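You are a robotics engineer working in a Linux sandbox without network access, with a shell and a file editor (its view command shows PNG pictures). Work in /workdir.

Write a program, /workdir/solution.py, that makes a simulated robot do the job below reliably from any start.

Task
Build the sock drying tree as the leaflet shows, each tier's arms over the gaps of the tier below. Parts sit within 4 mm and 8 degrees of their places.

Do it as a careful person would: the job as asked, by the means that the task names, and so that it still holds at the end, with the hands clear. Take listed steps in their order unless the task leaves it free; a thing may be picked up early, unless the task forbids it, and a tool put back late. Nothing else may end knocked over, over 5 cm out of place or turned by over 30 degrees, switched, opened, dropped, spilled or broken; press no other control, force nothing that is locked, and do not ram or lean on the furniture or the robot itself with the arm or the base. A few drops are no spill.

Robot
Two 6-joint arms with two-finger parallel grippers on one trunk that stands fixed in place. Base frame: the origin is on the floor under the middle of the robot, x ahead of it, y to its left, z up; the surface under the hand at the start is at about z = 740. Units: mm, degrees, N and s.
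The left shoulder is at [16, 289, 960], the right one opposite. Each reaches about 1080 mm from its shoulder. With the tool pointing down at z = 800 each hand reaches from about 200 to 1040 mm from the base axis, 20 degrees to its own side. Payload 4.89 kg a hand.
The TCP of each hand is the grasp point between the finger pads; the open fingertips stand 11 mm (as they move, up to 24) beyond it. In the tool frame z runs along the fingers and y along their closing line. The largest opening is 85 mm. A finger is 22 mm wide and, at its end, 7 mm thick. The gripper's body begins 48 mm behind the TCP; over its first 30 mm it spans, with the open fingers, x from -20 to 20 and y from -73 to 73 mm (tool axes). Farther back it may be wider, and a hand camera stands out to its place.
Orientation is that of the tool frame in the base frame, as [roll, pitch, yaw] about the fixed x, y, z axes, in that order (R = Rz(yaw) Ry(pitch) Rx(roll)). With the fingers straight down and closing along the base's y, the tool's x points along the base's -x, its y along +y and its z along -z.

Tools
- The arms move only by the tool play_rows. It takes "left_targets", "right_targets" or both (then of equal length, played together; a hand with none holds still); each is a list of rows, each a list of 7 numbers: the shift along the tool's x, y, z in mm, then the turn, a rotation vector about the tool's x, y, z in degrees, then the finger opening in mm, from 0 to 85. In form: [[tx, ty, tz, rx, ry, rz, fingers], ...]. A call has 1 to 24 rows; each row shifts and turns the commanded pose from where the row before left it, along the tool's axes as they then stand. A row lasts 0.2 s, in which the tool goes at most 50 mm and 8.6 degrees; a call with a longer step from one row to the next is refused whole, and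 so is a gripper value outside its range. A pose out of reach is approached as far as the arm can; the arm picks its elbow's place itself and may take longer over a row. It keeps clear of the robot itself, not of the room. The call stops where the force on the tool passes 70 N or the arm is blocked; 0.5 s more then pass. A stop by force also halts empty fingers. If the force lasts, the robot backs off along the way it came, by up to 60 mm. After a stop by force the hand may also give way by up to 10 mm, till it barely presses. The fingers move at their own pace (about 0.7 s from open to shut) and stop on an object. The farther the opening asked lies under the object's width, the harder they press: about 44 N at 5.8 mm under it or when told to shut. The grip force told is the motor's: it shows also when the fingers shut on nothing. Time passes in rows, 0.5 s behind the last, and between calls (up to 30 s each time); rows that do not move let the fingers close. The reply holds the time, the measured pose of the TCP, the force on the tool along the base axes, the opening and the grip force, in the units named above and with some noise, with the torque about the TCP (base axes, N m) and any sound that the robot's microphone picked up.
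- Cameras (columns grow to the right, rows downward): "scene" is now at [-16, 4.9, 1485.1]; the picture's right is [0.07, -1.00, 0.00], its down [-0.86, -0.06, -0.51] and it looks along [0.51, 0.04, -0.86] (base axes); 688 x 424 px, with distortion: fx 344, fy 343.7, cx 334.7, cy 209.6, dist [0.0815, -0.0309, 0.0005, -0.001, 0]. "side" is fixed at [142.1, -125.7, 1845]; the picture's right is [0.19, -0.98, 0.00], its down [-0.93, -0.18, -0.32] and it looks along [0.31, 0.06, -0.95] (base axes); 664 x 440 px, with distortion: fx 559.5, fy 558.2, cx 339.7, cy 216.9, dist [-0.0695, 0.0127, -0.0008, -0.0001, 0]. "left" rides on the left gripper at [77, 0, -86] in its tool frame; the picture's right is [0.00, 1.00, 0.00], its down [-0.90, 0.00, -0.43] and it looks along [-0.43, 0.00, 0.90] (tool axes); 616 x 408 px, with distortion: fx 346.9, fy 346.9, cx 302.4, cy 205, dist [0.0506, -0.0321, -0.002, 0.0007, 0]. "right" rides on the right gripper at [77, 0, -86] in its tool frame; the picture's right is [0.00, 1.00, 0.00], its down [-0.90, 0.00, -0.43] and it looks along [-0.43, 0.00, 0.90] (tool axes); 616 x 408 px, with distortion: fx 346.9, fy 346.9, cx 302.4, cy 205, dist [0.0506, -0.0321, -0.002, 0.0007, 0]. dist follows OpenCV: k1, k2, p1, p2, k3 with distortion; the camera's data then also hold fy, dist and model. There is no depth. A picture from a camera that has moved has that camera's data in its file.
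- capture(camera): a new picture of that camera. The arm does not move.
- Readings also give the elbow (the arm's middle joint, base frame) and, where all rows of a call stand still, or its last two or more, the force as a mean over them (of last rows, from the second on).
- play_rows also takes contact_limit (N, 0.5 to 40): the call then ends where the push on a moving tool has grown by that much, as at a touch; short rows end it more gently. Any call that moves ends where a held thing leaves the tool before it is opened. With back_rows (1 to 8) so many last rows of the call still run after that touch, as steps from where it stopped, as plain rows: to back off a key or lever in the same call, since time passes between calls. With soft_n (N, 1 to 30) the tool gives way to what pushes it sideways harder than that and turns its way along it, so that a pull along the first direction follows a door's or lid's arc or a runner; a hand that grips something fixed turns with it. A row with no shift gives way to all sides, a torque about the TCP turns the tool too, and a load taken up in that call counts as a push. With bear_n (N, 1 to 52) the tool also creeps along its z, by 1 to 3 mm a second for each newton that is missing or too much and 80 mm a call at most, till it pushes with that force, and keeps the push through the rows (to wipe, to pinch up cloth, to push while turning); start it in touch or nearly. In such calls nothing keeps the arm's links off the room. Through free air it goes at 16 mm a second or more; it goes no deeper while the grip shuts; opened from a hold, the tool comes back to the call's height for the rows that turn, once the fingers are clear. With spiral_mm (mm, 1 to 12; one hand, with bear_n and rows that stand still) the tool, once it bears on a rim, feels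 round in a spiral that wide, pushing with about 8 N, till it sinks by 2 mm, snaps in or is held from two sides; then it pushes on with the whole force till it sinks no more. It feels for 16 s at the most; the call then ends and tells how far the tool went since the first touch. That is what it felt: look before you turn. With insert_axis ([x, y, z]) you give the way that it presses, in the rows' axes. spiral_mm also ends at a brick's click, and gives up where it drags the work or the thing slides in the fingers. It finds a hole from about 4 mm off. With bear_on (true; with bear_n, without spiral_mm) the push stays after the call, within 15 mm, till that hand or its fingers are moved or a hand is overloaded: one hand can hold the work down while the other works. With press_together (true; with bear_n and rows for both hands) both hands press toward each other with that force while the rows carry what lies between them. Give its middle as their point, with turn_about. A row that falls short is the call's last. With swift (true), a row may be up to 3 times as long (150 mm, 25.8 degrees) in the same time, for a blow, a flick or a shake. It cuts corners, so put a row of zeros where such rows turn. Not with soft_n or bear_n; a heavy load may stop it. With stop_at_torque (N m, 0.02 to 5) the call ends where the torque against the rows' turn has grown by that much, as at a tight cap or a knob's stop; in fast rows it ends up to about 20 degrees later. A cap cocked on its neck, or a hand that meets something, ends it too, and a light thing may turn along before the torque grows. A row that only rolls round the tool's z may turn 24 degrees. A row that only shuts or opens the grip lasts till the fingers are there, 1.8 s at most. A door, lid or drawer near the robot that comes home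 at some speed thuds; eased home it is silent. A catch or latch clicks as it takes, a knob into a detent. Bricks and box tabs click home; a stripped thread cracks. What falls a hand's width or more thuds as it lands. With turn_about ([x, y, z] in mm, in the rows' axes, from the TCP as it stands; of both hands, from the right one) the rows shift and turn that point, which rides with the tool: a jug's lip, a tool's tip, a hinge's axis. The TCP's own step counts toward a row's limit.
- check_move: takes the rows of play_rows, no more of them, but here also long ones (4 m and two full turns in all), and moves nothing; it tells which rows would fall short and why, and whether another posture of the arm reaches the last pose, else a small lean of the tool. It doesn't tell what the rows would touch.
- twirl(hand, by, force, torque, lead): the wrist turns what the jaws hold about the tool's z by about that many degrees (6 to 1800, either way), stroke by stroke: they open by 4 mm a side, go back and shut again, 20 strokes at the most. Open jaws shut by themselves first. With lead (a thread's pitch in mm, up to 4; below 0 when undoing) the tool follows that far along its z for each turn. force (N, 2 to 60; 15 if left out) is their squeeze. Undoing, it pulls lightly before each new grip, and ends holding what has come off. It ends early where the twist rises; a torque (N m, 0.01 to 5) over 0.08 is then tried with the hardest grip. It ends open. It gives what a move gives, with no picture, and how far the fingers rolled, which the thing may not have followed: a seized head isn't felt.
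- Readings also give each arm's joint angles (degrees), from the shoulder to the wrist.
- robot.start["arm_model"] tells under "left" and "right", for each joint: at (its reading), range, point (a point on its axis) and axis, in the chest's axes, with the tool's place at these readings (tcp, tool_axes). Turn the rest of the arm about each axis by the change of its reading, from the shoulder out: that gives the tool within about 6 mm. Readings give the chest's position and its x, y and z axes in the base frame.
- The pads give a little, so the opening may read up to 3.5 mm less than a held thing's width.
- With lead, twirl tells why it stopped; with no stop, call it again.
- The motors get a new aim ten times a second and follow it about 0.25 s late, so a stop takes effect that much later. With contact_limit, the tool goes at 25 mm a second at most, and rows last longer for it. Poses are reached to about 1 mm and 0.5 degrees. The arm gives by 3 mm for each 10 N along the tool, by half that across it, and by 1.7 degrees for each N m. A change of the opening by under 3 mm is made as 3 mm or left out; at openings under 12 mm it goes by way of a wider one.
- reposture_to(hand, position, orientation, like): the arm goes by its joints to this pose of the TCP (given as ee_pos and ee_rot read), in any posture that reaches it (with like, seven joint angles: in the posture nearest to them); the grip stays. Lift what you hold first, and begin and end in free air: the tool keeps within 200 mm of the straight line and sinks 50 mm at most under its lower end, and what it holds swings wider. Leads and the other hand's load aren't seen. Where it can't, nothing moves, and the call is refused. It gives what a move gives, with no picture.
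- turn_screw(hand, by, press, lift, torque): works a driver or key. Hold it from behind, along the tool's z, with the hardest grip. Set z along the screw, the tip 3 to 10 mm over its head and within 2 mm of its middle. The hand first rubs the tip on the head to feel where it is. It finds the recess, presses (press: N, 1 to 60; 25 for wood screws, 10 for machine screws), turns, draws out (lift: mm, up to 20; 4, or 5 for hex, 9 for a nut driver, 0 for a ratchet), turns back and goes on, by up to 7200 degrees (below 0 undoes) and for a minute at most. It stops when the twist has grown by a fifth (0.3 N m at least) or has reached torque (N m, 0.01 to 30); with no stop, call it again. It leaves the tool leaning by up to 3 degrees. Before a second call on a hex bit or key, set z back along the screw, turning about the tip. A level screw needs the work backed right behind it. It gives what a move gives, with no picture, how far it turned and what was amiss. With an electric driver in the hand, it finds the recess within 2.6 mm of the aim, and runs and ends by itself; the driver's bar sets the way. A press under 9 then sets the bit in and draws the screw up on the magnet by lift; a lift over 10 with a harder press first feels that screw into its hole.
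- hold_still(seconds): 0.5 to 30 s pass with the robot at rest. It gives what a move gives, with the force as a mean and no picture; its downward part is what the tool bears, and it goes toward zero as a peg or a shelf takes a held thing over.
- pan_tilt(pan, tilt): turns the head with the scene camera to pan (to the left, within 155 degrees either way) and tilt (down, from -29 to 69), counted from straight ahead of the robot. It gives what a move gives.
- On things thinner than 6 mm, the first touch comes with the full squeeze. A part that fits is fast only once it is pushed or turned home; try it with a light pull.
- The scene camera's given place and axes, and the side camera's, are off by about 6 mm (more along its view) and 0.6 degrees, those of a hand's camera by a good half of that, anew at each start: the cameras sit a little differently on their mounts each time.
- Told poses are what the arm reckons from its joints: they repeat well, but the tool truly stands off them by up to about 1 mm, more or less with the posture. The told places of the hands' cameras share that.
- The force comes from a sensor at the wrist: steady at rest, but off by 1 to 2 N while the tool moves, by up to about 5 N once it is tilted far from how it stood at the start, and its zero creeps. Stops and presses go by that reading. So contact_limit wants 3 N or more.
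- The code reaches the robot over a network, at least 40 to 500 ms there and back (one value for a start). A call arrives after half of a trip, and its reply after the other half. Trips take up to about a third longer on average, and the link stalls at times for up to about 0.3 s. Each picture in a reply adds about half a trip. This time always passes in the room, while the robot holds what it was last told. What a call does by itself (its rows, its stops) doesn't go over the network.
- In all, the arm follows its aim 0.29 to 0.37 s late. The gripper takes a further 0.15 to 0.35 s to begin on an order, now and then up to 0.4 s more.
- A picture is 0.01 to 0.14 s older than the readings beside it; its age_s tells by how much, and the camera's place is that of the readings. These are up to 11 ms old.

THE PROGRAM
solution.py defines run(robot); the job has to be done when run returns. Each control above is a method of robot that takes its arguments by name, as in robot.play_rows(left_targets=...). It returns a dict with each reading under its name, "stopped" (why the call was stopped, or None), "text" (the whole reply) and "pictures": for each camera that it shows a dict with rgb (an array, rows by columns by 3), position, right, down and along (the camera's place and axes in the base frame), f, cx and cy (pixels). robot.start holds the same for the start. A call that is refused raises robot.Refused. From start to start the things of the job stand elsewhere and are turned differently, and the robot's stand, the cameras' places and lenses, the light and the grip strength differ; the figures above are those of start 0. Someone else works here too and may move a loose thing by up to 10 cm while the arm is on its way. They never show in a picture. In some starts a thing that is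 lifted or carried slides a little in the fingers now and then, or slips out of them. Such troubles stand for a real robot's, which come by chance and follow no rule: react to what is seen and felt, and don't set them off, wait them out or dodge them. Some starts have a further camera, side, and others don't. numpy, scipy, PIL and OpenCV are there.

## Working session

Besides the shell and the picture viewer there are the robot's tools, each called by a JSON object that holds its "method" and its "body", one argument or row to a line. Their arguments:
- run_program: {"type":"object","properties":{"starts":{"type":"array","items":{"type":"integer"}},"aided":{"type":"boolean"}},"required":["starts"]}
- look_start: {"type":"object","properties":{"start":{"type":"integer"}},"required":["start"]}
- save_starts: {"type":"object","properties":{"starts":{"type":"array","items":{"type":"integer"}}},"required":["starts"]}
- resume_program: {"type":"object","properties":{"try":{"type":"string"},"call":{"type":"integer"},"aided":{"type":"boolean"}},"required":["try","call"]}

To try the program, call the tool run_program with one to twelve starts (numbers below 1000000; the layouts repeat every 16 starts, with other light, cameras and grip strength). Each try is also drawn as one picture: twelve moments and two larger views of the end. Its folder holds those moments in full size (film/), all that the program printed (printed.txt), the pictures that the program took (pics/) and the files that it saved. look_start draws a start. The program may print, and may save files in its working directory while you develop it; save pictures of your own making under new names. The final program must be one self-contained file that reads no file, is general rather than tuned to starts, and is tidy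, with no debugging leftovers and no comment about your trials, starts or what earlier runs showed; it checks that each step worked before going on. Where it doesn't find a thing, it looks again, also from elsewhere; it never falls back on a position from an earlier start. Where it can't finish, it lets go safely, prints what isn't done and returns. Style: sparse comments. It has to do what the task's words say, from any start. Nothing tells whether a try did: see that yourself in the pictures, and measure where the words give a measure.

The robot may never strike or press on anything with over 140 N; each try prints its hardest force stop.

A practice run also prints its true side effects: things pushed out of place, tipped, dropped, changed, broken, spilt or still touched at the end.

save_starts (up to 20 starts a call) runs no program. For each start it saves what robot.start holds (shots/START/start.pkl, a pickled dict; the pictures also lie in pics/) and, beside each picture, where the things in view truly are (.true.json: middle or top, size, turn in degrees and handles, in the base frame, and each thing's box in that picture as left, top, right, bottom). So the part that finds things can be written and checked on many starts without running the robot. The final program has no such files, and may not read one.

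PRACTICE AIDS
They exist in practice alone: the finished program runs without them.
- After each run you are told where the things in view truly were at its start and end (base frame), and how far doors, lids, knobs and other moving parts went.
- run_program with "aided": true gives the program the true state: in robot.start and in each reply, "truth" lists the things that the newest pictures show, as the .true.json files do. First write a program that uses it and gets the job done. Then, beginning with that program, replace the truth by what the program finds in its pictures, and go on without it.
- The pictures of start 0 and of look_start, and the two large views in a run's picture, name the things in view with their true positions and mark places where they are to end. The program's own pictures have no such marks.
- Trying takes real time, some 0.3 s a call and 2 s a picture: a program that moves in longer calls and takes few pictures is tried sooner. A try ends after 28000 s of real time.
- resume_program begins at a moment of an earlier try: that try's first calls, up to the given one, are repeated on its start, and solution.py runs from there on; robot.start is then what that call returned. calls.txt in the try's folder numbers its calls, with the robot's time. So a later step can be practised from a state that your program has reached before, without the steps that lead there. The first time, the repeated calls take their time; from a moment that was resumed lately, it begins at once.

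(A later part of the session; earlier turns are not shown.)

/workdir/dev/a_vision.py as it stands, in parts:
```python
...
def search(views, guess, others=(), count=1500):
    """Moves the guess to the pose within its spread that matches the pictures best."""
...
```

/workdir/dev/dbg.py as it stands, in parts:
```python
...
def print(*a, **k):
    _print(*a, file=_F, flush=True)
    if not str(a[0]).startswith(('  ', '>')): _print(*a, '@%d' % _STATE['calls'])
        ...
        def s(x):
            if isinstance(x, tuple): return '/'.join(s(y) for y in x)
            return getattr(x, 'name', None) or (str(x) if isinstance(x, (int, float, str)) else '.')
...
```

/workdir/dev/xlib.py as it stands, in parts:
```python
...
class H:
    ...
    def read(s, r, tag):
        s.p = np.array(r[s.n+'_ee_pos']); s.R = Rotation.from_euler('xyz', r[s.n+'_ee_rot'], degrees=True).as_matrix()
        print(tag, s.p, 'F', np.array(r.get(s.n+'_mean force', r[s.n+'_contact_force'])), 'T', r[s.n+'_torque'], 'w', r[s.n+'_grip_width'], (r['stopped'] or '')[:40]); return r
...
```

{"method": "run_program", "body": {
  "starts": [35,40,44,45,46,47,48,49,50,51,52,53]
}}

```text
start 35: the program ran to its end; ended at 927 s after 359 calls; force stops 0; side effects: none; picture: runs/028_start35/film.png
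truly, at the start (base frame, mm): drying tree foot middle [439.0, 4.0, 758.0], turned -13.0 degrees; tree stem middle [532.0, 284.0, 784.0], turned -80.0 degrees; wooden arm middle [334.0, -248.0, 762.0], turned -180.0 degrees; wooden arm middle [367.0, -248.0, 762.0], turned 0.0 degrees; wooden arm middle [399.0, -248.0, 762.0], turned 0.0 degrees; tree stem middle [447.0, 381.0, 784.0], turned -40.0 degrees; wooden arm middle [431.0, -248.0, 762.0], turned 0.0 degrees; wooden arm middle [463.0, -248.0, 762.0], turned 0.0 degrees; wooden arm middle [494.0, -248.0, 762.0], turned -180.0 degrees; tree stem middle [348.0, 284.0, 784.0], turned -110.0 degrees; wooden arm middle [527.0, -248.0, 762.0], turned 0.0 degrees; wooden arm middle [559.0, -248.0, 762.0], turned 0.0 degrees; wooden arm middle [590.0, -248.0, 762.0], turned -180.0 degrees; wooden finial middle [335.0, 402.0, 767.0], turned -90.0 degrees; grey stem tray middle [440.0, 337.0, 751.0], turned -90.0 degrees; grey dowel tray middle [462.0, -250.0, 751.0], turned -90.0 degrees
truly, at the end (base frame, mm): drying tree foot middle [439.0, 4.0, 758.0], turned -13.0 degrees; tree stem middle [442.0, -3.0, 917.0], turned -72.0 degrees; wooden arm middle [461.0, -59.0, 955.0], turned 159.0 degrees; wooden arm middle [373.0, 19.0, 955.0], turned -28.0 degrees; wooden arm middle [484.0, 56.0, 955.0], turned -148.0 degrees; tree stem middle [447.0, 3.0, 857.0], turned -12.0 degrees; wooden arm middle [506.0, -9.0, 895.0], turned 152.0 degrees; wooden arm middle [394.0, -46.0, 895.0], turned 32.0 degrees; wooden arm middle [418.0, 69.0, 895.0], turned -88.0 degrees; tree stem middle [442.0, -3.0, 797.0], turned -73.0 degrees; wooden arm middle [459.0, -60.0, 835.0], turned 91.0 degrees; wooden arm middle [373.0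, 20.0, 835.0], turned -29.0 degrees; wooden arm middle [485.0, 54.0, 835.0], turned -117.0 degrees; wooden finial middle [439.0, 5.0, 966.0], turned -98.0 degrees; grey stem tray middle [440.0, 337.0, 751.0], turned -90.0 degrees; grey dowel tray middle [469.0, -250.0, 751.0], turned -90.0 degrees
The tree is built. @355
END t=927 calls=359 cpu=167 @359

start 40: the program ran to its end; ended at 740 s after 364 calls; force stops 0; side effects: none; picture: runs/028_start40/film.png
truly, at the start (base frame, mm): drying tree foot middle [385.0, 19.0, 758.0], turned -21.0 degrees; tree stem middle [496.0, 241.0, 784.0], turned -88.0 degrees; wooden arm middle [289.0, -272.0, 762.0], turned -180.0 degrees; wooden arm middle [322.0, -272.0, 762.0], turned 0.0 degrees; wooden arm middle [354.0, -272.0, 762.0], turned 0.0 degrees; tree stem middle [425.0, 349.0, 784.0], turned -48.0 degrees; wooden arm middle [386.0, -272.0, 762.0], turned 0.0 degrees; wooden arm middle [418.0, -271.0, 762.0], turned 0.0 degrees; wooden arm middle [449.0, -271.0, 762.0], turned -180.0 degrees; tree stem middle [313.0, 266.0, 784.0], turned -118.0 degrees; wooden arm middle [482.0, -271.0, 762.0], turned 0.0 degrees; wooden arm middle [514.0, -271.0, 762.0], turned 0.0 degrees; wooden arm middle [545.0, -271.0, 762.0], turned -180.0 degrees; wooden finial middle [317.0, 384.0, 767.0], turned -98.0 degrees; drying tree leaflet middle [771.0, 11.0, 873.0], turned -78.0 degrees; grey stem tray middle [413.0, 306.0, 751.0], turned -98.0 degrees
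truly, at the end (base frame, mm): drying tree foot middle [385.0, 19.0, 758.0], turned -21.0 degrees; tree stem middle [386.0, 12.0, 917.0], turned -81.0 degrees; wooden arm middle [396.0, -47.0, 955.0], turned 144.0 degrees; wooden arm middle [322.0, 44.0, 955.0], turned -19.0 degrees; wooden arm middle [437.0, 63.0, 955.0], turned -157.0 degrees; tree stem middle [393.0, 17.0, 857.0], turned -20.0 degrees; wooden arm middle [449.0, -4.0, 895.0], turned 143.0 degrees; wooden arm middle [333.0, -24.0, 895.0], turned 23.0 degrees; wooden arm middle [374.0, 86.0, 895.0], turned -92.0 degrees; tree stem middle [386.0, 11.0, 797.0], turned -81.0 degrees; wooden arm middle [396.0, -48.0, 835.0], turned 83.0 degrees; wooden arm middle [322.0, 44.0, 835.0], turned -37.0 degrees; wooden arm middle [438.0, 62.0, 835.0], turned -125.0 degrees; wooden finial middle [385.0, 20.0, 966.0], turned -97.0 degrees; grey stem tray middle [413.0, 306.0, 751.0], turned -98.0 degrees; grey dowel tray middle [424.0, -273.0, 751.0], turned -90.0 degrees
The tree is built. @360
END t=740 calls=364 cpu=172 @364

start 44: the program ran to its end; ended at 790 s after 368 calls; force stops 0; side effects: none; picture: runs/028_start44/film.png
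truly, at the start (base frame, mm): drying tree foot middle [477.0, 45.0, 758.0], turned 111.0 degrees; tree stem middle [600.0, 273.0, 784.0], turned -87.0 degrees; wooden arm middle [384.0, -264.0, 762.0], turned -179.0 degrees; wooden arm middle [417.0, -264.0, 762.0], turned 1.0 degrees; wooden arm middle [449.0, -263.0, 762.0], turned 1.0 degrees; tree stem middle [528.0, 380.0, 784.0], turned -47.0 degrees; wooden arm middle [481.0, -263.0, 762.0], turned 1.0 degrees; wooden arm middle [513.0, -262.0, 762.0], turned 1.0 degrees; wooden arm middle [544.0, -261.0, 762.0], turned -179.0 degrees; tree stem middle [417.0, 296.0, 784.0], turned -117.0 degrees; wooden arm middle [577.0, -261.0, 762.0], turned 1.0 degrees; wooden arm middle [609.0, -260.0, 762.0], turned 1.0 degrees; wooden arm middle [640.0, -260.0, 762.0], turned -179.0 degrees; wooden finial middle [420.0, 414.0, 767.0], turned -97.0 degrees; drying tree leaflet middle [835.0, 80.0, 873.0], turned -82.0 degrees; grey dowel tray middle [513.0, -264.0, 751.0], turned -89.0 degrees
truly, at the end (base frame, mm): drying tree foot middle [477.0, 45.0, 758.0], turned 111.0 degrees; tree stem middle [485.0, 43.0, 917.0], turned -11.0 degrees; wooden arm middle [544.0, 32.0, 955.0], turned -174.0 degrees; wooden arm middle [432.0, -6.0, 955.0], turned 66.0 degrees; wooden arm middle [455.0, 109.0, 955.0], turned -55.0 degrees; tree stem middle [480.0, 37.0, 857.0], turned -71.0 degrees; wooden arm middle [499.0, -19.0, 895.0], turned 126.0 degrees; wooden arm middle [410.0, 58.0, 895.0], turned 5.0 degrees; wooden arm middle [521.0, 96.0, 895.0], turned -114.0 degrees; tree stem middle [472.0, 39.0, 797.0], turned -130.0 degrees; wooden arm middle [434.0, -7.0, 835.0], turned 63.0 degrees; wooden arm middle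 [454.0, 108.0, 835.0], turned -67.0 degrees; wooden arm middle [544.0, 33.0, 835.0], turned -173.0 degrees; wooden finial middle [477.0, 45.0, 966.0], turned -96.0 degrees; grey stem tray middle [516.0, 337.0, 751.0], turned -97.0 degrees; grey dowel tray middle [510.0, -264.0, 751.0], turned -89.0 degrees
The tree is built. @364
END t=790 calls=368 cpu=172 @368

start 45: the program ran to its end; ended at 754 s after 347 calls; force stops 0; side effects: none; picture: runs/028_start45/film.png
truly, at the start (base frame, mm): drying tree foot middle [453.0, -33.0, 758.0], turned -20.0 degrees; tree stem middle [593.0, 204.0, 784.0], turned -75.0 degrees; wooden arm middle [383.0, -343.0, 762.0], turned -169.0 degrees; wooden arm middle [416.0, -337.0, 762.0], turned 11.0 degrees; wooden arm middle [447.0, -331.0, 762.0], turned 11.0 degrees; tree stem middle [500.0, 294.0, 784.0], turned -35.0 degrees; wooden arm middle [479.0, -325.0, 762.0], turned 11.0 degrees; wooden arm middle [510.0, -319.0, 762.0], turned 11.0 degrees; wooden arm middle [541.0, -314.0, 762.0], turned -169.0 degrees; tree stem middle [409.0, 189.0, 784.0], turned -105.0 degrees; wooden arm middle [573.0, -308.0, 762.0], turned 11.0 degrees; wooden arm middle [605.0, -302.0, 762.0], turned 11.0 degrees; wooden arm middle [635.0, -296.0, 762.0], turned -169.0 degrees; wooden finial middle [387.0, 305.0, 767.0], turned -85.0 degrees; grey dowel tray middle [510.0, -321.0, 751.0], turned -79.0 degrees; grey stem tray middle [497.0, 249.0, 751.0], turned -85.0 degrees
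truly, at the end (base frame, mm): drying tree foot middle [453.0, -33.0, 758.0], turned -20.0 degrees; tree stem middle [454.0, -41.0, 917.0], turned -79.0 degrees; wooden arm middle [466.0, -100.0, 955.0], turned 118.0 degrees; wooden arm middle [388.0, -11.0, 955.0], turned -35.0 degrees; wooden arm middle [504.0, 12.0, 955.0], turned -155.0 degrees; tree stem middle [460.0, -36.0, 857.0], turned -19.0 degrees; wooden arm middle [517.0, -56.0, 895.0], turned 145.0 degrees; wooden arm middle [401.0, -78.0, 895.0], turned 55.0 degrees; wooden arm middle [440.0, 33.0, 895.0], turned -63.0 degrees; tree stem middle [454.0, -42.0, 797.0], turned -80.0 degrees; wooden arm middle [465.0, -100.0, 835.0], turned 84.0 degrees; wooden arm middle [389.0, -11.0, 835.0], turned -36.0 degrees; wooden arm middle [505.0, 11.0, 835.0], turned -123.0 degrees; wooden finial middle [453.0, -33.0, 966.0], turned -58.0 degrees; grey dowel tray middle [511.0, -321.0, 751.0], turned -80.0 degrees; grey stem tray middle [497.0, 249.0, 751.0], turned -85.0 degrees
The tree is built. @342
END t=754 calls=347 cpu=175 @347

start 46: the program ran to its end; ended at 820 s after 368 calls; force stops 0; side effects: none; picture: runs/028_start46/film.png
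truly, at the start (base frame, mm): drying tree foot middle [486.0, 84.0, 758.0], turned 63.0 degrees; tree stem middle [540.0, 332.0, 784.0], turned -76.0 degrees; wooden arm middle [325.0, -217.0, 762.0], turned -179.0 degrees; wooden arm middle [358.0, -217.0, 762.0], turned 1.0 degrees; wooden arm middle [390.0, -216.0, 762.0], turned 1.0 degrees; tree stem middle [449.0, 424.0, 784.0], turned -36.0 degrees; wooden arm middle [422.0, -216.0, 762.0], turned 1.0 degrees; wooden arm middle [454.0, -215.0, 762.0], turned 1.0 degrees; wooden arm middle [485.0, -215.0, 762.0], turned -179.0 degrees; tree stem middle [357.0, 320.0, 784.0], turned -106.0 degrees; wooden arm middle [518.0, -214.0, 762.0], turned 1.0 degrees; wooden arm middle [550.0, -213.0, 762.0], turned 1.0 degrees; wooden arm middle [581.0, -213.0, 762.0], turned -179.0 degrees; wooden finial middle [336.0, 437.0, 767.0], turned -86.0 degrees; drying tree leaflet middle [774.0, 4.0, 873.0], turned -93.0 degrees; grey dowel tray middle [454.0, -217.0, 751.0], turned -89.0 degrees
truly, at the end (base frame, mm): drying tree foot middle [486.0, 84.0, 758.0], turned 63.0 degrees; tree stem middle [491.0, 78.0, 917.0], turned -54.0 degrees; wooden arm middle [457.0, 23.0, 895.0], turned 79.0 degrees; wooden arm middle [448.0, 140.0, 895.0], turned -72.0 degrees; wooden arm middle [554.0, 90.0, 895.0], turned 168.0 degrees; tree stem middle [483.0, 77.0, 857.0], turned -115.0 degrees; wooden arm middle [524.0, 27.0, 835.0], turned 107.0 degrees; wooden arm middle [418.0, 79.0, 835.0], turned -13.0 degrees; wooden arm middle [526.0, 29.0, 955.0], turned 140.0 degrees; tree stem middle [491.0, 77.0, 797.0], turned -56.0 degrees; wooden arm middle [419.0, 77.0, 955.0], turned -11.0 degrees; wooden arm middle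 [514.0, 146.0, 955.0], turned -98.0 degrees; wooden arm middle [516.0, 145.0, 835.0], turned -100.0 degrees; wooden finial middle [486.0, 84.0, 966.0], turned -90.0 degrees; grey stem tray middle [446.0, 379.0, 751.0], turned -86.0 degrees; grey dowel tray middle [453.0, -217.0, 751.0], turned -89.0 degrees
The tree is built. @364
END t=820 calls=368 cpu=173 @368

start 47: the program ran to its end; ended at 723 s after 355 calls; force stops 0; side effects: none; picture: runs/028_start47/film.png
truly, at the start (base frame, mm): drying tree foot middle [603.0, 46.0, 758.0], turned -49.0 degrees; tree stem middle [752.0, 320.0, 784.0], turned -76.0 degrees; wooden arm middle [529.0, -288.0, 762.0], turned -177.0 degrees; wooden arm middle [562.0, -286.0, 762.0], turned 3.0 degrees; wooden arm middle [594.0, -285.0, 762.0], turned 3.0 degrees; tree stem middle [659.0, 411.0, 784.0], turned -36.0 degrees; wooden arm middle [626.0, -283.0, 762.0], turned 3.0 degrees; wooden arm middle [658.0, -281.0, 762.0], turned 3.0 degrees; wooden arm middle [689.0, -280.0, 762.0], turned -177.0 degrees; tree stem middle [568.0, 306.0, 784.0], turned -106.0 degrees; wooden arm middle [722.0, -278.0, 762.0], turned 3.0 degrees; wooden arm middle [754.0, -276.0, 762.0], turned 3.0 degrees; wooden arm middle [784.0, -275.0, 762.0], turned -177.0 degrees; wooden finial middle [547.0, 422.0, 767.0], turned -86.0 degrees; grey dowel tray middle [657.0, -283.0, 751.0], turned -87.0 degrees; grey stem tray middle [657.0, 365.0, 751.0], turned -86.0 degrees
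truly, at the end (base frame, mm): drying tree foot middle [603.0, 46.0, 758.0], turned -49.0 degrees; tree stem middle [601.0, 39.0, 917.0], turned -107.0 degrees; wooden arm middle [583.0, -18.0, 955.0], turned 89.0 degrees; wooden arm middle [558.0, 98.0, 835.0], turned -65.0 degrees; wooden arm middle [670.0, 59.0, 835.0], turned 175.0 degrees; tree stem middle [609.0, 40.0, 857.0], turned -47.0 degrees; wooden arm middle [557.0, 96.0, 955.0], turned -63.0 degrees; wooden arm middle [669.0, 62.0, 955.0], turned 176.0 degrees; wooden arm middle [649.0, -3.0, 895.0], turned 149.0 degrees; tree stem middle [600.0, 39.0, 797.0], turned -109.0 degrees; wooden arm middle [537.0, 31.0, 895.0], turned 29.0 degrees; wooden arm middle [623.0, 111.0, 895.0], turned -124.0 degrees; wooden arm middle [581.0, -18.0, 835.0], turned 88.0 degrees; wooden finial middle [603.0, 46.0, 966.0], turned -86.0 degrees; grey dowel tray middle [652.0, -284.0, 751.0], turned -87.0 degrees; grey stem tray middle [657.0, 366.0, 751.0], turned -86.0 degrees
The tree is built. @350
END t=724 calls=355 cpu=158 @355

start 48: the program ran to its end; ended at 784 s after 378 calls; force stops 0; side effects: none; picture: runs/028_start48/film.png
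truly, at the start (base frame, mm): drying tree foot middle [413.0, 3.0, 758.0], turned 89.0 degrees; tree stem middle [481.0, 235.0, 784.0], turned -76.0 degrees; wooden arm middle [275.0, -251.0, 762.0], turned 177.0 degrees; wooden arm middle [308.0, -253.0, 762.0], turned -3.0 degrees; wooden arm middle [340.0, -254.0, 762.0], turned -3.0 degrees; tree stem middle [390.0, 327.0, 784.0], turned -36.0 degrees; wooden arm middle [372.0, -256.0, 762.0], turned -3.0 degrees; wooden arm middle [404.0, -257.0, 762.0], turned -3.0 degrees; wooden arm middle [434.0, -259.0, 762.0], turned 177.0 degrees; tree stem middle [298.0, 223.0, 784.0], turned -106.0 degrees; wooden arm middle [467.0, -261.0, 762.0], turned -3.0 degrees; wooden arm middle [499.0, -262.0, 762.0], turned -3.0 degrees; wooden arm middle [530.0, -264.0, 762.0], turned 177.0 degrees; wooden finial middle [278.0, 340.0, 767.0], turned -86.0 degrees; drying tree leaflet middle [768.0, 17.0, 873.0], turned -90.0 degrees; grey dowel tray middle [403.0, -259.0, 751.0], turned -93.0 degrees
truly, at the end (base frame, mm): drying tree foot middle [413.0, 3.0, 758.0], turned 89.0 degrees; tree stem middle [420.0, -1.0, 917.0], turned -28.0 degrees; wooden arm middle [473.0, -29.0, 955.0], turned -148.0 degrees; wooden arm middle [355.0, -33.0, 955.0], turned 48.0 degrees; wooden arm middle [411.0, 70.0, 955.0], turned -91.0 degrees; tree stem middle [420.0, 7.0, 857.0], turned 31.0 degrees; wooden arm middle [471.0, 38.0, 895.0], turned -166.0 degrees; wooden arm middle [414.0, -65.0, 895.0], turned 75.0 degrees; wooden arm middle [354.0, 36.0, 895.0], turned -45.0 degrees; tree stem middle [420.0, -2.0, 797.0], turned -31.0 degrees; wooden arm middle [471.0, -33.0, 835.0], turned 132.0 degrees; wooden arm middle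 [354.0, -30.0, 835.0], turned 12.0 degrees; wooden arm middle [415.0, 71.0, 835.0], turned -75.0 degrees; wooden finial middle [413.0, 3.0, 966.0], turned -55.0 degrees; grey dowel tray middle [410.0, -259.0, 751.0], turned -93.0 degrees; grey stem tray middle [387.0, 282.0, 751.0], turned -86.0 degrees
The tree is built. @374
END t=784 calls=378 cpu=184 @378

start 49: the program ran to its end; ended at 895 s after 403 calls; force stops 0; side effects: none; picture: runs/028_start49/film.png
truly, at the start (base frame, mm): drying tree foot middle [344.0, -7.0, 758.0], turned 82.0 degrees; tree stem middle [513.0, 278.0, 784.0], turned -80.0 degrees; wooden arm middle [284.0, -336.0, 762.0], turned -171.0 degrees; wooden arm middle [316.0, -331.0, 762.0], turned 9.0 degrees; wooden arm middle [348.0, -326.0, 762.0], turned 9.0 degrees; tree stem middle [427.0, 375.0, 784.0], turned -40.0 degrees; wooden arm middle [379.0, -321.0, 762.0], turned 9.0 degrees; wooden arm middle [411.0, -316.0, 762.0], turned 9.0 degrees; wooden arm middle [442.0, -311.0, 762.0], turned -171.0 degrees; tree stem middle [329.0, 277.0, 784.0], turned -110.0 degrees; wooden arm middle [474.0, -305.0, 762.0], turned 9.0 degrees; wooden arm middle [506.0, -300.0, 762.0], turned 9.0 degrees; wooden arm middle [536.0, -295.0, 762.0], turned -171.0 degrees; wooden finial middle [316.0, 395.0, 767.0], turned -90.0 degrees; drying tree leaflet middle [788.0, 30.0, 873.0], turned -108.0 degrees; grey dowel tray middle [411.0, -318.0, 751.0], turned -81.0 degrees
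truly, at the end (base frame, mm): drying tree foot middle [344.0, -7.0, 758.0], turned 82.0 degrees; tree stem middle [343.0, -15.0, 857.0], turned -98.0 degrees; wooden arm middle [397.0, -48.0, 955.0], turned 180.0 degrees; wooden arm middle [281.0, -31.0, 955.0], turned 5.0 degrees; wooden arm middle [354.0, 61.0, 955.0], turned -115.0 degrees; tree stem middle [345.0, 2.0, 917.0], turned 82.0 degrees; wooden arm middle [334.0, -74.0, 895.0], turned 65.0 degrees; wooden arm middle [291.0, 36.0, 895.0], turned -55.0 degrees; wooden arm middle [407.0, 18.0, 895.0], turned -175.0 degrees; tree stem middle [350.0, -12.0, 797.0], turned -39.0 degrees; wooden arm middle [397.0, -49.0, 835.0], turned 125.0 degrees; wooden arm middle [281.0, -31.0, 835.0], turned 5.0 degrees; wooden arm middle [354.0, 61.0, 835.0], turned -82.0 degrees; wooden finial middle [344.0, -6.0, 966.0], turned -89.0 degrees; grey stem tray middle [421.0, 331.0, 751.0], turned -90.0 degrees; grey dowel tray middle [417.0, -316.0, 751.0], turned -81.0 degrees
Setback: the stem slipped out. @161
The tree is built. @399
END t=894 calls=403 cpu=199 @403

start 50: the program ran to its end; ended at 715 s after 349 calls; force stops 0; side effects: none; picture: runs/028_start50/film.png
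truly, at the start (base frame, mm): drying tree foot middle [536.0, -4.0, 758.0], turned -146.0 degrees; tree stem middle [610.0, 242.0, 784.0], turned -77.0 degrees; wooden arm middle [377.0, -323.0, 762.0], turned -173.0 degrees; wooden arm middle [410.0, -319.0, 762.0], turned 7.0 degrees; wooden arm middle [441.0, -315.0, 762.0], turned 7.0 degrees; tree stem middle [520.0, 335.0, 784.0], turned -37.0 degrees; wooden arm middle [473.0, -311.0, 762.0], turned 7.0 degrees; wooden arm middle [505.0, -307.0, 762.0], turned 7.0 degrees; wooden arm middle [536.0, -303.0, 762.0], turned -173.0 degrees; tree stem middle [426.0, 232.0, 784.0], turned -107.0 degrees; wooden arm middle [568.0, -299.0, 762.0], turned 7.0 degrees; wooden arm middle [600.0, -295.0, 762.0], turned 7.0 degrees; wooden arm middle [631.0, -291.0, 762.0], turned -173.0 degrees; wooden finial middle [407.0, 349.0, 767.0], turned -87.0 degrees; grey dowel tray middle [505.0, -309.0, 751.0], turned -83.0 degrees; drying tree leaflet middle [854.0, 56.0, 873.0], turned -109.0 degrees
truly, at the end (base frame, mm): drying tree foot middle [536.0, -4.0, 758.0], turned -146.0 degrees; tree stem middle [537.0, -12.0, 917.0], turned -85.0 degrees; wooden arm middle [543.0, -72.0, 955.0], turned 112.0 degrees; wooden arm middle [475.0, 24.0, 955.0], turned -41.0 degrees; wooden arm middle [592.0, 35.0, 955.0], turned -161.0 degrees; tree stem middle [544.0, -8.0, 857.0], turned -24.0 degrees; wooden arm middle [598.0, -32.0, 895.0], turned 139.0 degrees; wooden arm middle [481.0, -44.0, 895.0], turned 19.0 degrees; wooden arm middle [530.0, 63.0, 895.0], turned -93.0 degrees; tree stem middle [537.0, -12.0, 797.0], turned -85.0 degrees; wooden arm middle [542.0, -72.0, 835.0], turned 78.0 degrees; wooden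 arm middle [475.0, 25.0, 835.0], turned -42.0 degrees; wooden arm middle [592.0, 34.0, 835.0], turned -129.0 degrees; wooden finial middle [536.0, -4.0, 966.0], turned -93.0 degrees; grey dowel tray middle [512.0, -308.0, 751.0], turned -83.0 degrees; grey stem tray middle [516.0, 290.0, 751.0], turned -87.0 degrees
The tree is built. @345
END t=715 calls=349 cpu=165 @349

start 51: the program ran to its end; ended at 831 s after 376 calls; force stops 0; side effects: none; picture: runs/028_start51/film.png
truly, at the start (base frame, mm): drying tree foot middle [439.0, 4.0, 758.0], turned -13.0 degrees; tree stem middle [532.0, 284.0, 784.0], turned -80.0 degrees; wooden arm middle [334.0, -248.0, 762.0], turned -180.0 degrees; wooden arm middle [367.0, -248.0, 762.0], turned 0.0 degrees; wooden arm middle [399.0, -248.0, 762.0], turned 0.0 degrees; tree stem middle [447.0, 381.0, 784.0], turned -40.0 degrees; wooden arm middle [431.0, -248.0, 762.0], turned 0.0 degrees; wooden arm middle [463.0, -248.0, 762.0], turned 0.0 degrees; wooden arm middle [494.0, -248.0, 762.0], turned -180.0 degrees; tree stem middle [348.0, 284.0, 784.0], turned -110.0 degrees; wooden arm middle [527.0, -248.0, 762.0], turned 0.0 degrees; wooden arm middle [559.0, -248.0, 762.0], turned 0.0 degrees; wooden arm middle [590.0, -248.0, 762.0], turned -180.0 degrees; wooden finial middle [335.0, 402.0, 767.0], turned -90.0 degrees; grey dowel tray middle [462.0, -250.0, 751.0], turned -90.0 degrees; drying tree leaflet middle [826.0, -17.0, 873.0], turned -90.0 degrees
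truly, at the end (base frame, mm): drying tree foot middle [439.0, 5.0, 758.0], turned -13.0 degrees; tree stem middle [442.0, -3.0, 917.0], turned -73.0 degrees; wooden arm middle [459.0, -59.0, 955.0], turned 133.0 degrees; wooden arm middle [373.0, 20.0, 955.0], turned 4.0 degrees; wooden arm middle [485.0, 55.0, 955.0], turned -116.0 degrees; tree stem middle [433.0, -1.0, 857.0], turned -133.0 degrees; wooden arm middle [393.0, -45.0, 895.0], turned 63.0 degrees; wooden arm middle [419.0, 70.0, 895.0], turned -57.0 degrees; wooden arm middle [505.0, -10.0, 895.0], turned -176.0 degrees; tree stem middle [441.0, -3.0, 797.0], turned -73.0 degrees; wooden arm middle [458.0, -60.0, 835.0], turned 115.0 degrees; wooden arm middle [373.0, 20.0, 835.0], turned 0.0 degrees; wooden arm middle [486.0, 54.0, 835.0], turned -117.0 degrees; wooden finial middle [439.0, 5.0, 966.0], turned -92.0 degrees; grey stem tray middle [440.0, 337.0, 751.0], turned -90.0 degrees; grey dowel tray middle [457.0, -250.0, 751.0], turned -90.0 degrees
Setback: the stem slipped out. @154
The tree is built. @372
END t=831 calls=376 cpu=179 @376

start 52: the program ran to its end; ended at 818 s after 353 calls; force stops 0; side effects: none; picture: runs/028_start52/film.png
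truly, at the start (base frame, mm): drying tree foot middle [526.0, -23.0, 758.0], turned -20.0 degrees; tree stem middle [596.0, 223.0, 784.0], turned -86.0 degrees; wooden arm middle [375.0, -314.0, 762.0], turned -176.0 degrees; wooden arm middle [408.0, -312.0, 762.0], turned 4.0 degrees; wooden arm middle [440.0, -310.0, 762.0], turned 4.0 degrees; tree stem middle [520.0, 328.0, 784.0], turned -46.0 degrees; wooden arm middle [472.0, -308.0, 762.0], turned 4.0 degrees; wooden arm middle [504.0, -306.0, 762.0], turned 4.0 degrees; wooden arm middle [535.0, -304.0, 762.0], turned -176.0 degrees; tree stem middle [412.0, 241.0, 784.0], turned -116.0 degrees; wooden arm middle [568.0, -302.0, 762.0], turned 4.0 degrees; wooden arm middle [600.0, -300.0, 762.0], turned 4.0 degrees; wooden arm middle [631.0, -298.0, 762.0], turned -176.0 degrees; wooden finial middle [411.0, 359.0, 767.0], turned -96.0 degrees; grey dowel tray middle [503.0, -308.0, 751.0], turned -86.0 degrees; grey stem tray middle [510.0, 284.0, 751.0], turned -96.0 degrees
truly, at the end (base frame, mm): drying tree foot middle [527.0, -23.0, 758.0], turned -20.0 degrees; tree stem middle [528.0, -30.0, 917.0], turned -79.0 degrees; wooden arm middle [539.0, -89.0, 955.0], turned 117.0 degrees; wooden arm middle [462.0, 0.0, 955.0], turned -36.0 degrees; wooden arm middle [578.0, 22.0, 955.0], turned -156.0 degrees; tree stem middle [534.0, -25.0, 857.0], turned -19.0 degrees; wooden arm middle [591.0, -45.0, 895.0], turned 144.0 degrees; wooden arm middle [475.0, -67.0, 895.0], turned 24.0 degrees; wooden arm middle [514.0, 44.0, 895.0], turned -96.0 degrees; tree stem middle [528.0, -31.0, 797.0], turned -80.0 degrees; wooden arm middle [538.0, -90.0, 835.0], turned 84.0 degrees; wooden arm middle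 [463.0, 0.0, 835.0], turned -36.0 degrees; wooden arm middle [579.0, 21.0, 835.0], turned -124.0 degrees; wooden finial middle [527.0, -22.0, 966.0], turned -95.0 degrees; grey dowel tray middle [507.0, -307.0, 751.0], turned -86.0 degrees; grey stem tray middle [510.0, 284.0, 751.0], turned -96.0 degrees
The tree is built. @349
END t=818 calls=353 cpu=167 @353

start 53: the program ran to its end; ended at 788 s after 358 calls; force stops 0; side effects: none; picture: runs/028_start53/film.png
truly, at the start (base frame, mm): drying tree foot middle [493.0, -57.0, 758.0], turned 75.0 degrees; tree stem middle [530.0, 209.0, 784.0], turned -76.0 degrees; wooden arm middle [331.0, -390.0, 762.0], turned -175.0 degrees; wooden arm middle [364.0, -387.0, 762.0], turned 5.0 degrees; wooden arm middle [395.0, -385.0, 762.0], turned 5.0 degrees; tree stem middle [438.0, 301.0, 784.0], turned -36.0 degrees; wooden arm middle [427.0, -382.0, 762.0], turned 5.0 degrees; wooden arm middle [459.0, -379.0, 762.0], turned 5.0 degrees; wooden arm middle [490.0, -376.0, 762.0], turned -175.0 degrees; tree stem middle [346.0, 198.0, 784.0], turned -106.0 degrees; wooden arm middle [523.0, -373.0, 762.0], turned 5.0 degrees; wooden arm middle [555.0, -370.0, 762.0], turned 5.0 degrees; wooden arm middle [586.0, -368.0, 762.0], turned -175.0 degrees; wooden finial middle [326.0, 314.0, 767.0], turned -86.0 degrees; drying tree leaflet middle [838.0, -14.0, 873.0], turned -108.0 degrees; grey dowel tray middle [459.0, -381.0, 751.0], turned -85.0 degrees
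truly, at the end (base frame, mm): drying tree foot middle [493.0, -57.0, 758.0], turned 75.0 degrees; tree stem middle [499.0, -63.0, 917.0], turned -44.0 degrees; wooden arm middle [542.0, -104.0, 955.0], turned 152.0 degrees; wooden arm middle [428.0, -75.0, 955.0], turned -14.0 degrees; wooden arm middle [510.0, 9.0, 955.0], turned -121.0 degrees; tree stem middle [501.0, -55.0, 857.0], turned 15.0 degrees; wooden arm middle [559.0, -39.0, 895.0], turned 179.0 degrees; wooden arm middle [476.0, -123.0, 895.0], turned 59.0 degrees; wooden arm middle [445.0, -9.0, 895.0], turned -61.0 degrees; tree stem middle [499.0, -63.0, 797.0], turned -47.0 degrees; wooden arm middle [540.0, -106.0, 835.0], turned 117.0 degrees; wooden arm middle [427.0, -73.0, 835.0], turned -3.0 degrees; wooden arm middle [513.0, 8.0, 835.0], turned -90.0 degrees; wooden finial middle [493.0, -57.0, 966.0], turned -65.0 degrees; grey dowel tray middle [463.0, -380.0, 751.0], turned -85.0 degrees; grey stem tray middle [435.0, 256.0, 751.0], turned -86.0 degrees
The tree is built. @354
END t=788 calls=358 cpu=169 @358
```

```bash
cd /workdir/runs; for s in 49 51; do grep -B7 "^Setback" 028_start$s/log.txt | cut -c1-150; grep -A60 "^Setback" 028_start$s/log.txt | grep "^>\|fit stem 0.[6-9]" | cut -c1-100 | head -14; done
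cat > ../dev/stats.py <<'EOF'
import sys,glob,re,collections
import numpy as np
for pat in sys.argv[1:]:
  for D in sorted(glob.glob('/workdir/runs/%s/log.txt'%pat)):
    L=open(D).read().split('\n'); out=[]; cur=None
    for l in L:
        if l.startswith('> insert'): cur=[0,0,0.0]; out.append(cur)
        elif l.startswith('>'): cur=None
        elif cur is not None:
            if 'contact_limit' in l:
                cur[0]+=1
                e=re.search(r' e \[(.*?)\]',l).group(1).split(); f=re.search(r' F \[(.*?)\]',l).group(1).split()
                cur[2]=max(cur[2],np.linalg.norm([float(x) for x in f]))
            if 'fit_top' in l: cur[1]+=1
    seats=[l.split() for l in L if l.startswith('   seat')]
    print(D.split('/')[-2],' '.join('%d/%d/%.0f'%tuple(c) for c in out),'| minfit',min(s[2] for s in seats),'maxang',max(float(s[-1]) for s in seats))
EOF
python3 ../dev/stats.py '028_*'
```

```text
   play l 4  [419.6 379.9 853.6] e [-0.5 -0.2  1.2] 0.3 F [0.5 0.4 0.4] w 42.0 
   play l 10 {'contact_limit': 8} [419.7 380.2 827.6] e [-0.4  0.1  1.2] 0.3 F [0.5 0.4 0.3] w 42.0 
   play l 3  [419.7 380.1 827.8] e [-0.4 -0.   1.4] 0.3 F [0.6 0.2 0.4] w 28.0 
   extra: ['stopped in row 9 (left hand): the held thing left the tool; the commanded pose is now the measured one']
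   play l 9  [419.2 380.  897.2] e [-0.9 -0.1  0.8] 0.3 F [0.6 0.4 0. ] w 0.0 stopped in row 9 (left hand): the held thing left the tool; the commande
  !! pick the stem slipped out
  !! add the stem slipped out
Setback: the stem slipped out.
> recover t=333 call=161 cpu=69
> locate_tree right t=340 call=165 cpu=69
> find_foot right . t=347 call=170 cpu=69
> add stem/. t=352 call=174 cpu=73
> find stem/. t=352 call=174 cpu=73
> inspect stem . t=359 call=177 cpu=73
   fit#197 fit stem 0.76/452 [510.3, 285.9, 764.7] d[-9.1, 0.9, 7.7, 5.4, -3.4, 8.2] 
   fit#210 fit stem 0.72/447 [440.4, 337.7, 782.1] d[0.9, -1.4, 4.3, -4.0, -1.6, 0.1] 
   fit#211 fit stem 0.72/447 [440.4, 337.6, 782.0] d[0.9, -1.4, 4.2, -4.0, -1.6, 0.1] 
> watch right stem/. . t=395 call=185 cpu=95
> pick left stem . . t=399 call=187 cpu=95
   fit#218 fit stem 0.82/369 [510.6, 286.3, 764.7] d[0.2, 0.3, 0.8, -0.0, 0.0, -0.0] 
   fit#219 fit stem 0.83/369 [510.6, 286.3, 764.7] d[0.2, 0.3, 0.8, -0.0, 0.0, 0.0] 
   play l 4  [438.7 386.  851.4] e [-0.2 -0.5 -0.4] 0.1 F [-0.6  1.9  0.3] w 42.5 
   play l 10 {'contact_limit': 8} [438.3 386.2 825.5] e [-0.6 -0.3 -0.3] 0.1 F [0.2 1.5 0.9] w 42.5 
   play l 3  [438.3 386.2 825.5] e [-0.6 -0.3 -0.3] 0.1 F [0.3 1.6 1. ] w 28.1 
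   extra: ['stopped in row 7 (left hand): the held thing left the tool; the commanded pose is now the measured one']
   play l 9  [438.3 386.  869.2] e [ -0.6  -0.5 -26.6] 0.1 F [0.1 1.8 0.6] w 0.0 stopped in row 7 (left hand): the held thing left the tool; the comma
  !! pick the stem slipped out
  !! add the stem slipped out
Setback: the stem slipped out.
> recover t=318 call=154 cpu=71
> locate_tree right t=324 call=158 cpu=71
> find_foot right . t=332 call=163 cpu=71
> add stem/. t=336 call=166 cpu=74
> find stem/. t=336 call=166 cpu=74
> inspect stem . t=343 call=169 cpu=74
   fit#206 fit stem 0.82/429 [528.6, 292.8, 764.5] d[-7.6, -0.9, 6.7, 5.2, -3.7, 7.7] 
   fit#212 fit stem 0.85/731 [438.5, 387.0, 765.0] d[-1.5, 0.7, 2.7, 7.2, -0.7, 18.8] 
> watch right stem/. . t=369 call=178 cpu=83
> pick left stem . . t=374 call=180 cpu=83
   fit#213 fit stem 0.88/325 [439.0, 386.0, 763.8] d[0.4, -1.0, 0.8, 0.1, 0.0, -0.1] 
   fit#214 fit stem 0.89/325 [439.0, 386.0, 763.8] d[0.4, -1.0, 0.7, 0.1, 0.0, -0.1] 
> carry left stem/. . t=384 call=185 cpu=84
> insert left stem/. t=390 call=188 cpu=85
028_start35 1/1/1 1/1/4 1/1/2 1/1/4 1/1/1 1/1/3 1/1/6 1/1/2 1/1/2 1/1/3 2/2/2 1/1/3 3/2/6 | minfit 0.74 maxang 2.9
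028_start40 1/1/2 1/1/3 1/2/1 1/1/4 1/1/2 1/1/3 2/3/1 1/1/6 1/1/4 1/1/3 1/1/2 1/1/5 1/1/2 | minfit 0.70 maxang 3.6
028_start44 4/4/4 1/1/5 1/1/2 1/1/3 1/1/2 1/1/2 1/1/3 1/1/4 1/1/3 1/1/2 1/1/5 2/2/2 1/1/5 | minfit 0.70 maxang 2.9
028_start45 1/1/4 1/1/3 1/1/4 1/1/5 1/1/1 1/1/4 1/1/2 1/1/4 1/1/2 1/1/3 1/1/4 1/1/2 1/1/3 | minfit 0.72 maxang 2.9
028_start46 1/1/1 1/1/3 1/1/4 1/2/4 1/1/1 1/1/4 1/2/4 1/1/5 1/1/1 4/4/5 1/1/4 1/1/1 1/1/3 | minfit 0.71 maxang 2.6
028_start47 1/1/3 1/1/4 1/1/5 1/1/6 1/1/5 1/1/3 1/1/4 1/1/2 1/1/4 1/1/5 1/1/2 1/1/2 1/1/4 | minfit 0.61 maxang 2.9
028_start48 1/1/1 1/1/3 1/1/2 1/1/3 1/1/5 1/1/2 1/1/3 1/1/2 1/1/1 4/4/3 2/2/2 4/5/3 1/1/3 | minfit 0.74 maxang 2.8
028_start49 2/2/1 1/1/2 1/1/5 1/1/1 1/2/1 1/1/2 1/1/2 1/1/1 1/2/4 1/2/3 1/1/3 2/2/2 1/1/2 | minfit 0.73 maxang 2.9
028_start50 1/1/3 1/1/4 1/1/5 1/1/2 1/1/2 1/1/2 1/1/4 1/1/3 1/1/2 1/1/3 1/1/1 1/1/1 1/1/2 | minfit 0.69 maxang 2.8
028_start51 1/1/2 1/1/3 1/1/3 1/1/2 1/1/3 1/1/2 1/1/1 1/1/3 1/1/2 1/1/1 1/1/1 1/1/4 1/1/3 | minfit 0.77 maxang 2.9
028_start52 1/1/1 1/1/1 1/1/2 2/2/4 1/1/1 1/1/3 1/1/4 1/1/1 1/1/4 1/1/3 1/1/1 1/1/6 1/1/2 | minfit 0.73 maxang 2.9
028_start53 1/1/3 1/1/5 1/1/1 1/1/2 1/1/2 1/1/4 1/1/1 1/1/1 1/1/1 2/2/3 1/1/2 1/2/5 1/1/4 | minfit 0.75 maxang 2.8
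```

```bash
cd /workdir/dev; awk '/^> add stem/{c++} c>=4' ../runs/028_start49/log.txt | head -75 | grep "^>\|stem 0.[6-9]\|play l" | cut -c1-150 | head -40; python3 why.py 028/49 210 4 | head -12; S=330 C=4 H=80 python3 rev.py 028/49 210
```

```text
> add stem/. t=568 call=267 cpu=123
   play l 28  [459.9 286.  831.2] e [ 0.1  0.1 -0.1] 0.1 F [-1.4 -5.   1.6] w 41.6 
> watch right stem/. . t=579 call=270 cpu=124
> pick left stem . . t=588 call=273 cpu=124
   fit#266 fit stem 0.68/229 [441.0, 337.6, 781.3] d[0.4, -0.2, -0.5, -0.3, 0.1, -0.3] 
   fit#267 fit stem 0.68/229 [441.0, 337.6, 781.4] d[0.5, -0.2, -0.4, -0.3, 0.1, -0.2] 
   play l 4  [460.4 285.8 796.6] e [ 0.1  0.1 -0.3] 0.4 F [-1.4 -4.4  1.3] w 41.6 
   play l 10 {'contact_limit': 8} [460.2 285.8 770.8] e [-0.   0.1 -0.1] 0.4 F [-1.6 -4.3  2.1] w 41.6 
   play l 3  [460.2 285.8 770.9] e [-0.   0.1  0. ] 0.4 F [-1.7 -4.4  2.2] w 28.0 
   play l 9  [460.1 285.7 840.5] e [-0.1  0.  -0.4] 0.5 F [-1.6 -4.6  0.3] w 28.0 
> carry left stem/. . t=598 call=278 cpu=125
   fit#268 fit_top stem 0.88/211 [344.2, -7.5, 837.1] d[0.5, -1.0, 0.0, 0.3, -0.2, -0.3] 
   play l 31  [333.2 -11.1 985.6] e [-0.  -0.3 -0.4] 0.4 F [ 3.5 -0.2  0.2] w 27.6 
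> insert left stem/. t=607 call=282 cpu=125
   fit#269 fit_top stem 0.85/303 [343.8, -7.1, 836.9] d[0.0, -0.6, -0.1, 0.1, -0.3, -0.7] 
   fit#270 fit_at_tree stem 0.48/448 [345.4, -6.6, 931.4] d[-0.7, -0.6, -0.4, 2.3, -1.6, 1.7] | stem 0.84/303 [343.9, -6.8, 836.9] d[0.1, 0.3, -0.1, 0
   fit#271 fit_at_tree stem 0.75/443 [347.1, -6.3, 930.7] d[0.9, -0.6, -1.3, 2.6, -5.4, 1.5] | stem 0.84/303 [343.7, -7.0, 837.0] d[-0.1, 0.1, 0.0, 0.
   play l 2  [334.2 -11.4 987.2] e [-0.1 -0.7  0.3] 0.4 F [ 3.4 -0.4  0.3] w 27.6 
   fit#272 fit_top stem 0.84/312 [344.0, -7.0, 837.0] d[0.3, -0.0, 0.1, 0.1, -0.0, 0.1] 
   fit#273 fit_at_tree stem 0.75/441 [343.1, -7.9, 931.1] d[0.1, -0.2, 0.0, 0.1, 0.1, 0.2] | stem 0.84/312 [344.0, -7.2, 837.2] d[-0.0, -0.1, 0.1, 0.0
   fit#274 fit_at_tree stem 0.73/433 [343.4, -7.7, 931.0] d[0.1, -0.0, 0.2, 0.7, 0.0, 0.4] | stem 0.85/313 [344.1, -7.3, 837.2] d[0.0, -0.2, 0.1, 0.0,
   play l 18 {'contact_limit': 6} [334.4 -11.  952.6] e [-0.2 -0.1  0.1] 0.3 F [ 3.2 -0.2  1.9] w 27.6 
> let_go left 44.0 t=620 call=288 cpu=132
   play l 3  [334.4 -11.  952.6] e [-0.2 -0.1  0.1] 0.3 F [ 3.2 -0.3  1.5] w 43.6 
   play l 7  [ 335.   -11.4 1027.5] e [ 0.5 -0.1 -0.1] 0.0 F [ 3.3 -0.9  0.4] w 43.6 
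> confirm stem/. 0.5/0.5/4/1.5/1.5/2 t=624 call=290 cpu=132
   fit#275 fit_top stem 0.72/167 [344.4, -7.8, 837.1] d[0.4, -0.7, -0.0, -0.1, -0.1, 0.2] 
   fit#276 fit_at_tree stem 0.84/467 [343.9, -8.0, 896.9] d[-0.1, 0.3, -0.2, 0.3, 0.3, -0.5] | stem 0.72/165 [344.2, -8.1, 837.4] d[-0.2, -0.3, 0.3, -
   fit#277 fit_at_tree stem 0.84/467 [343.9, -8.0, 896.9] d[-0.1, 0.3, -0.2, 0.3, 0.3, -0.5] | stem 0.73/165 [344.2, -8.1, 837.4] d[-0.2, -0.3, 0.3, -
   seat stem 0.84 [-0.6 -0.1 -0.2] 0.4
> add arm/0 t=624 call=292 cpu=134
> watch left arm/0 . t=637 call=296 cpu=134
   play l 13  [ 212.    88.9 1028.8] e [ 0.7 -0.4 -0.4] 0.3 F [ 4.   2.4 -1.3] w 85.2 
> pick right arm . . t=641 call=298 cpu=134
> carry right arm/0 . t=651 call=303 cpu=135
   fit#283 fit_top stem 0.78/269 [343.5, -6.9, 896.8] d[-0.4, 1.1, -0.1, 0.0, -0.4, 1.0] 
> insert right arm/0 t=663 call=308 cpu=136
   fit#284 fit_top stem 0.80/371 [343.9, -7.2, 896.9] d[-0.0, 0.8, -0.1, 0.1, -0.1, -0.0] 
   fit#285 fit_at_tree arm 0.56/82 [354.2, 55.2, 957.6] d[0.2, 0.6, -1.0, 0.0, 0.3, -0.0] | stem 0.81/371 [344.2, -7.1, 896.8] d[0.4, 0.1, -0.1, 0.1, 
   fit#286 fit_at_tree arm 0.88/93 [354.3, 56.3, 952.9] d[-1.5, 0.7, 4.2, 0.0, 1.2, -0.0] | stem 0.81/371 [344.2, -7.1, 896.9] d[0.3, 0.1, -0.0, 0.0, 
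foot [344.1  -7.  777.2] table 741.16864503642 part [440.4 337.7 782.1] [0.32, -0.86, -0.4] lowest 745.4295858177355 5 leaflet [700.  49. 740.]
l slant 60 roll 0.00 back 14.0 low 10.0 bend [109, 108, 106, 102] [] berth True
l slant 60 roll 0.14 back 14.0 low 6.1 bend [114, 113, 110, 107] [] berth True
l slant 60 roll -0.14 back 14.0 low 6.1 bend [105, 103, 101, 97] [] berth True
l slant 72 roll 0.00 back 14.0 low 10.5 bend [116, 115, 112, 107] [] berth True
l slant 72 roll 0.14 back 14.0 low 6.6 bend [121, 120, 117, 113] [] berth True
l slant 72 roll -0.14 back 14.0 low 6.6 bend [111, 109, 107, 102] [] berth True
l slant 72 roll 0.00 back 14.0 low 10.5 bend [116, 115, 112, 107] [] berth True
l slant 72 roll -0.14 back 14.0 low 6.6 bend [121, 120, 117, 113] [] berth True
l slant 72 roll 0.14 back 14.0 low 6.6 bend [111, 109, 107, 102] [] berth True
l slant 60 roll 0.00 back 19.7 low 5.8 bend [108, 107, 105, 101] [] berth True
l slant 60 roll 0.28 back 19.9 low 5.8 bend [117, 118, 114, 111] [] berth True
```

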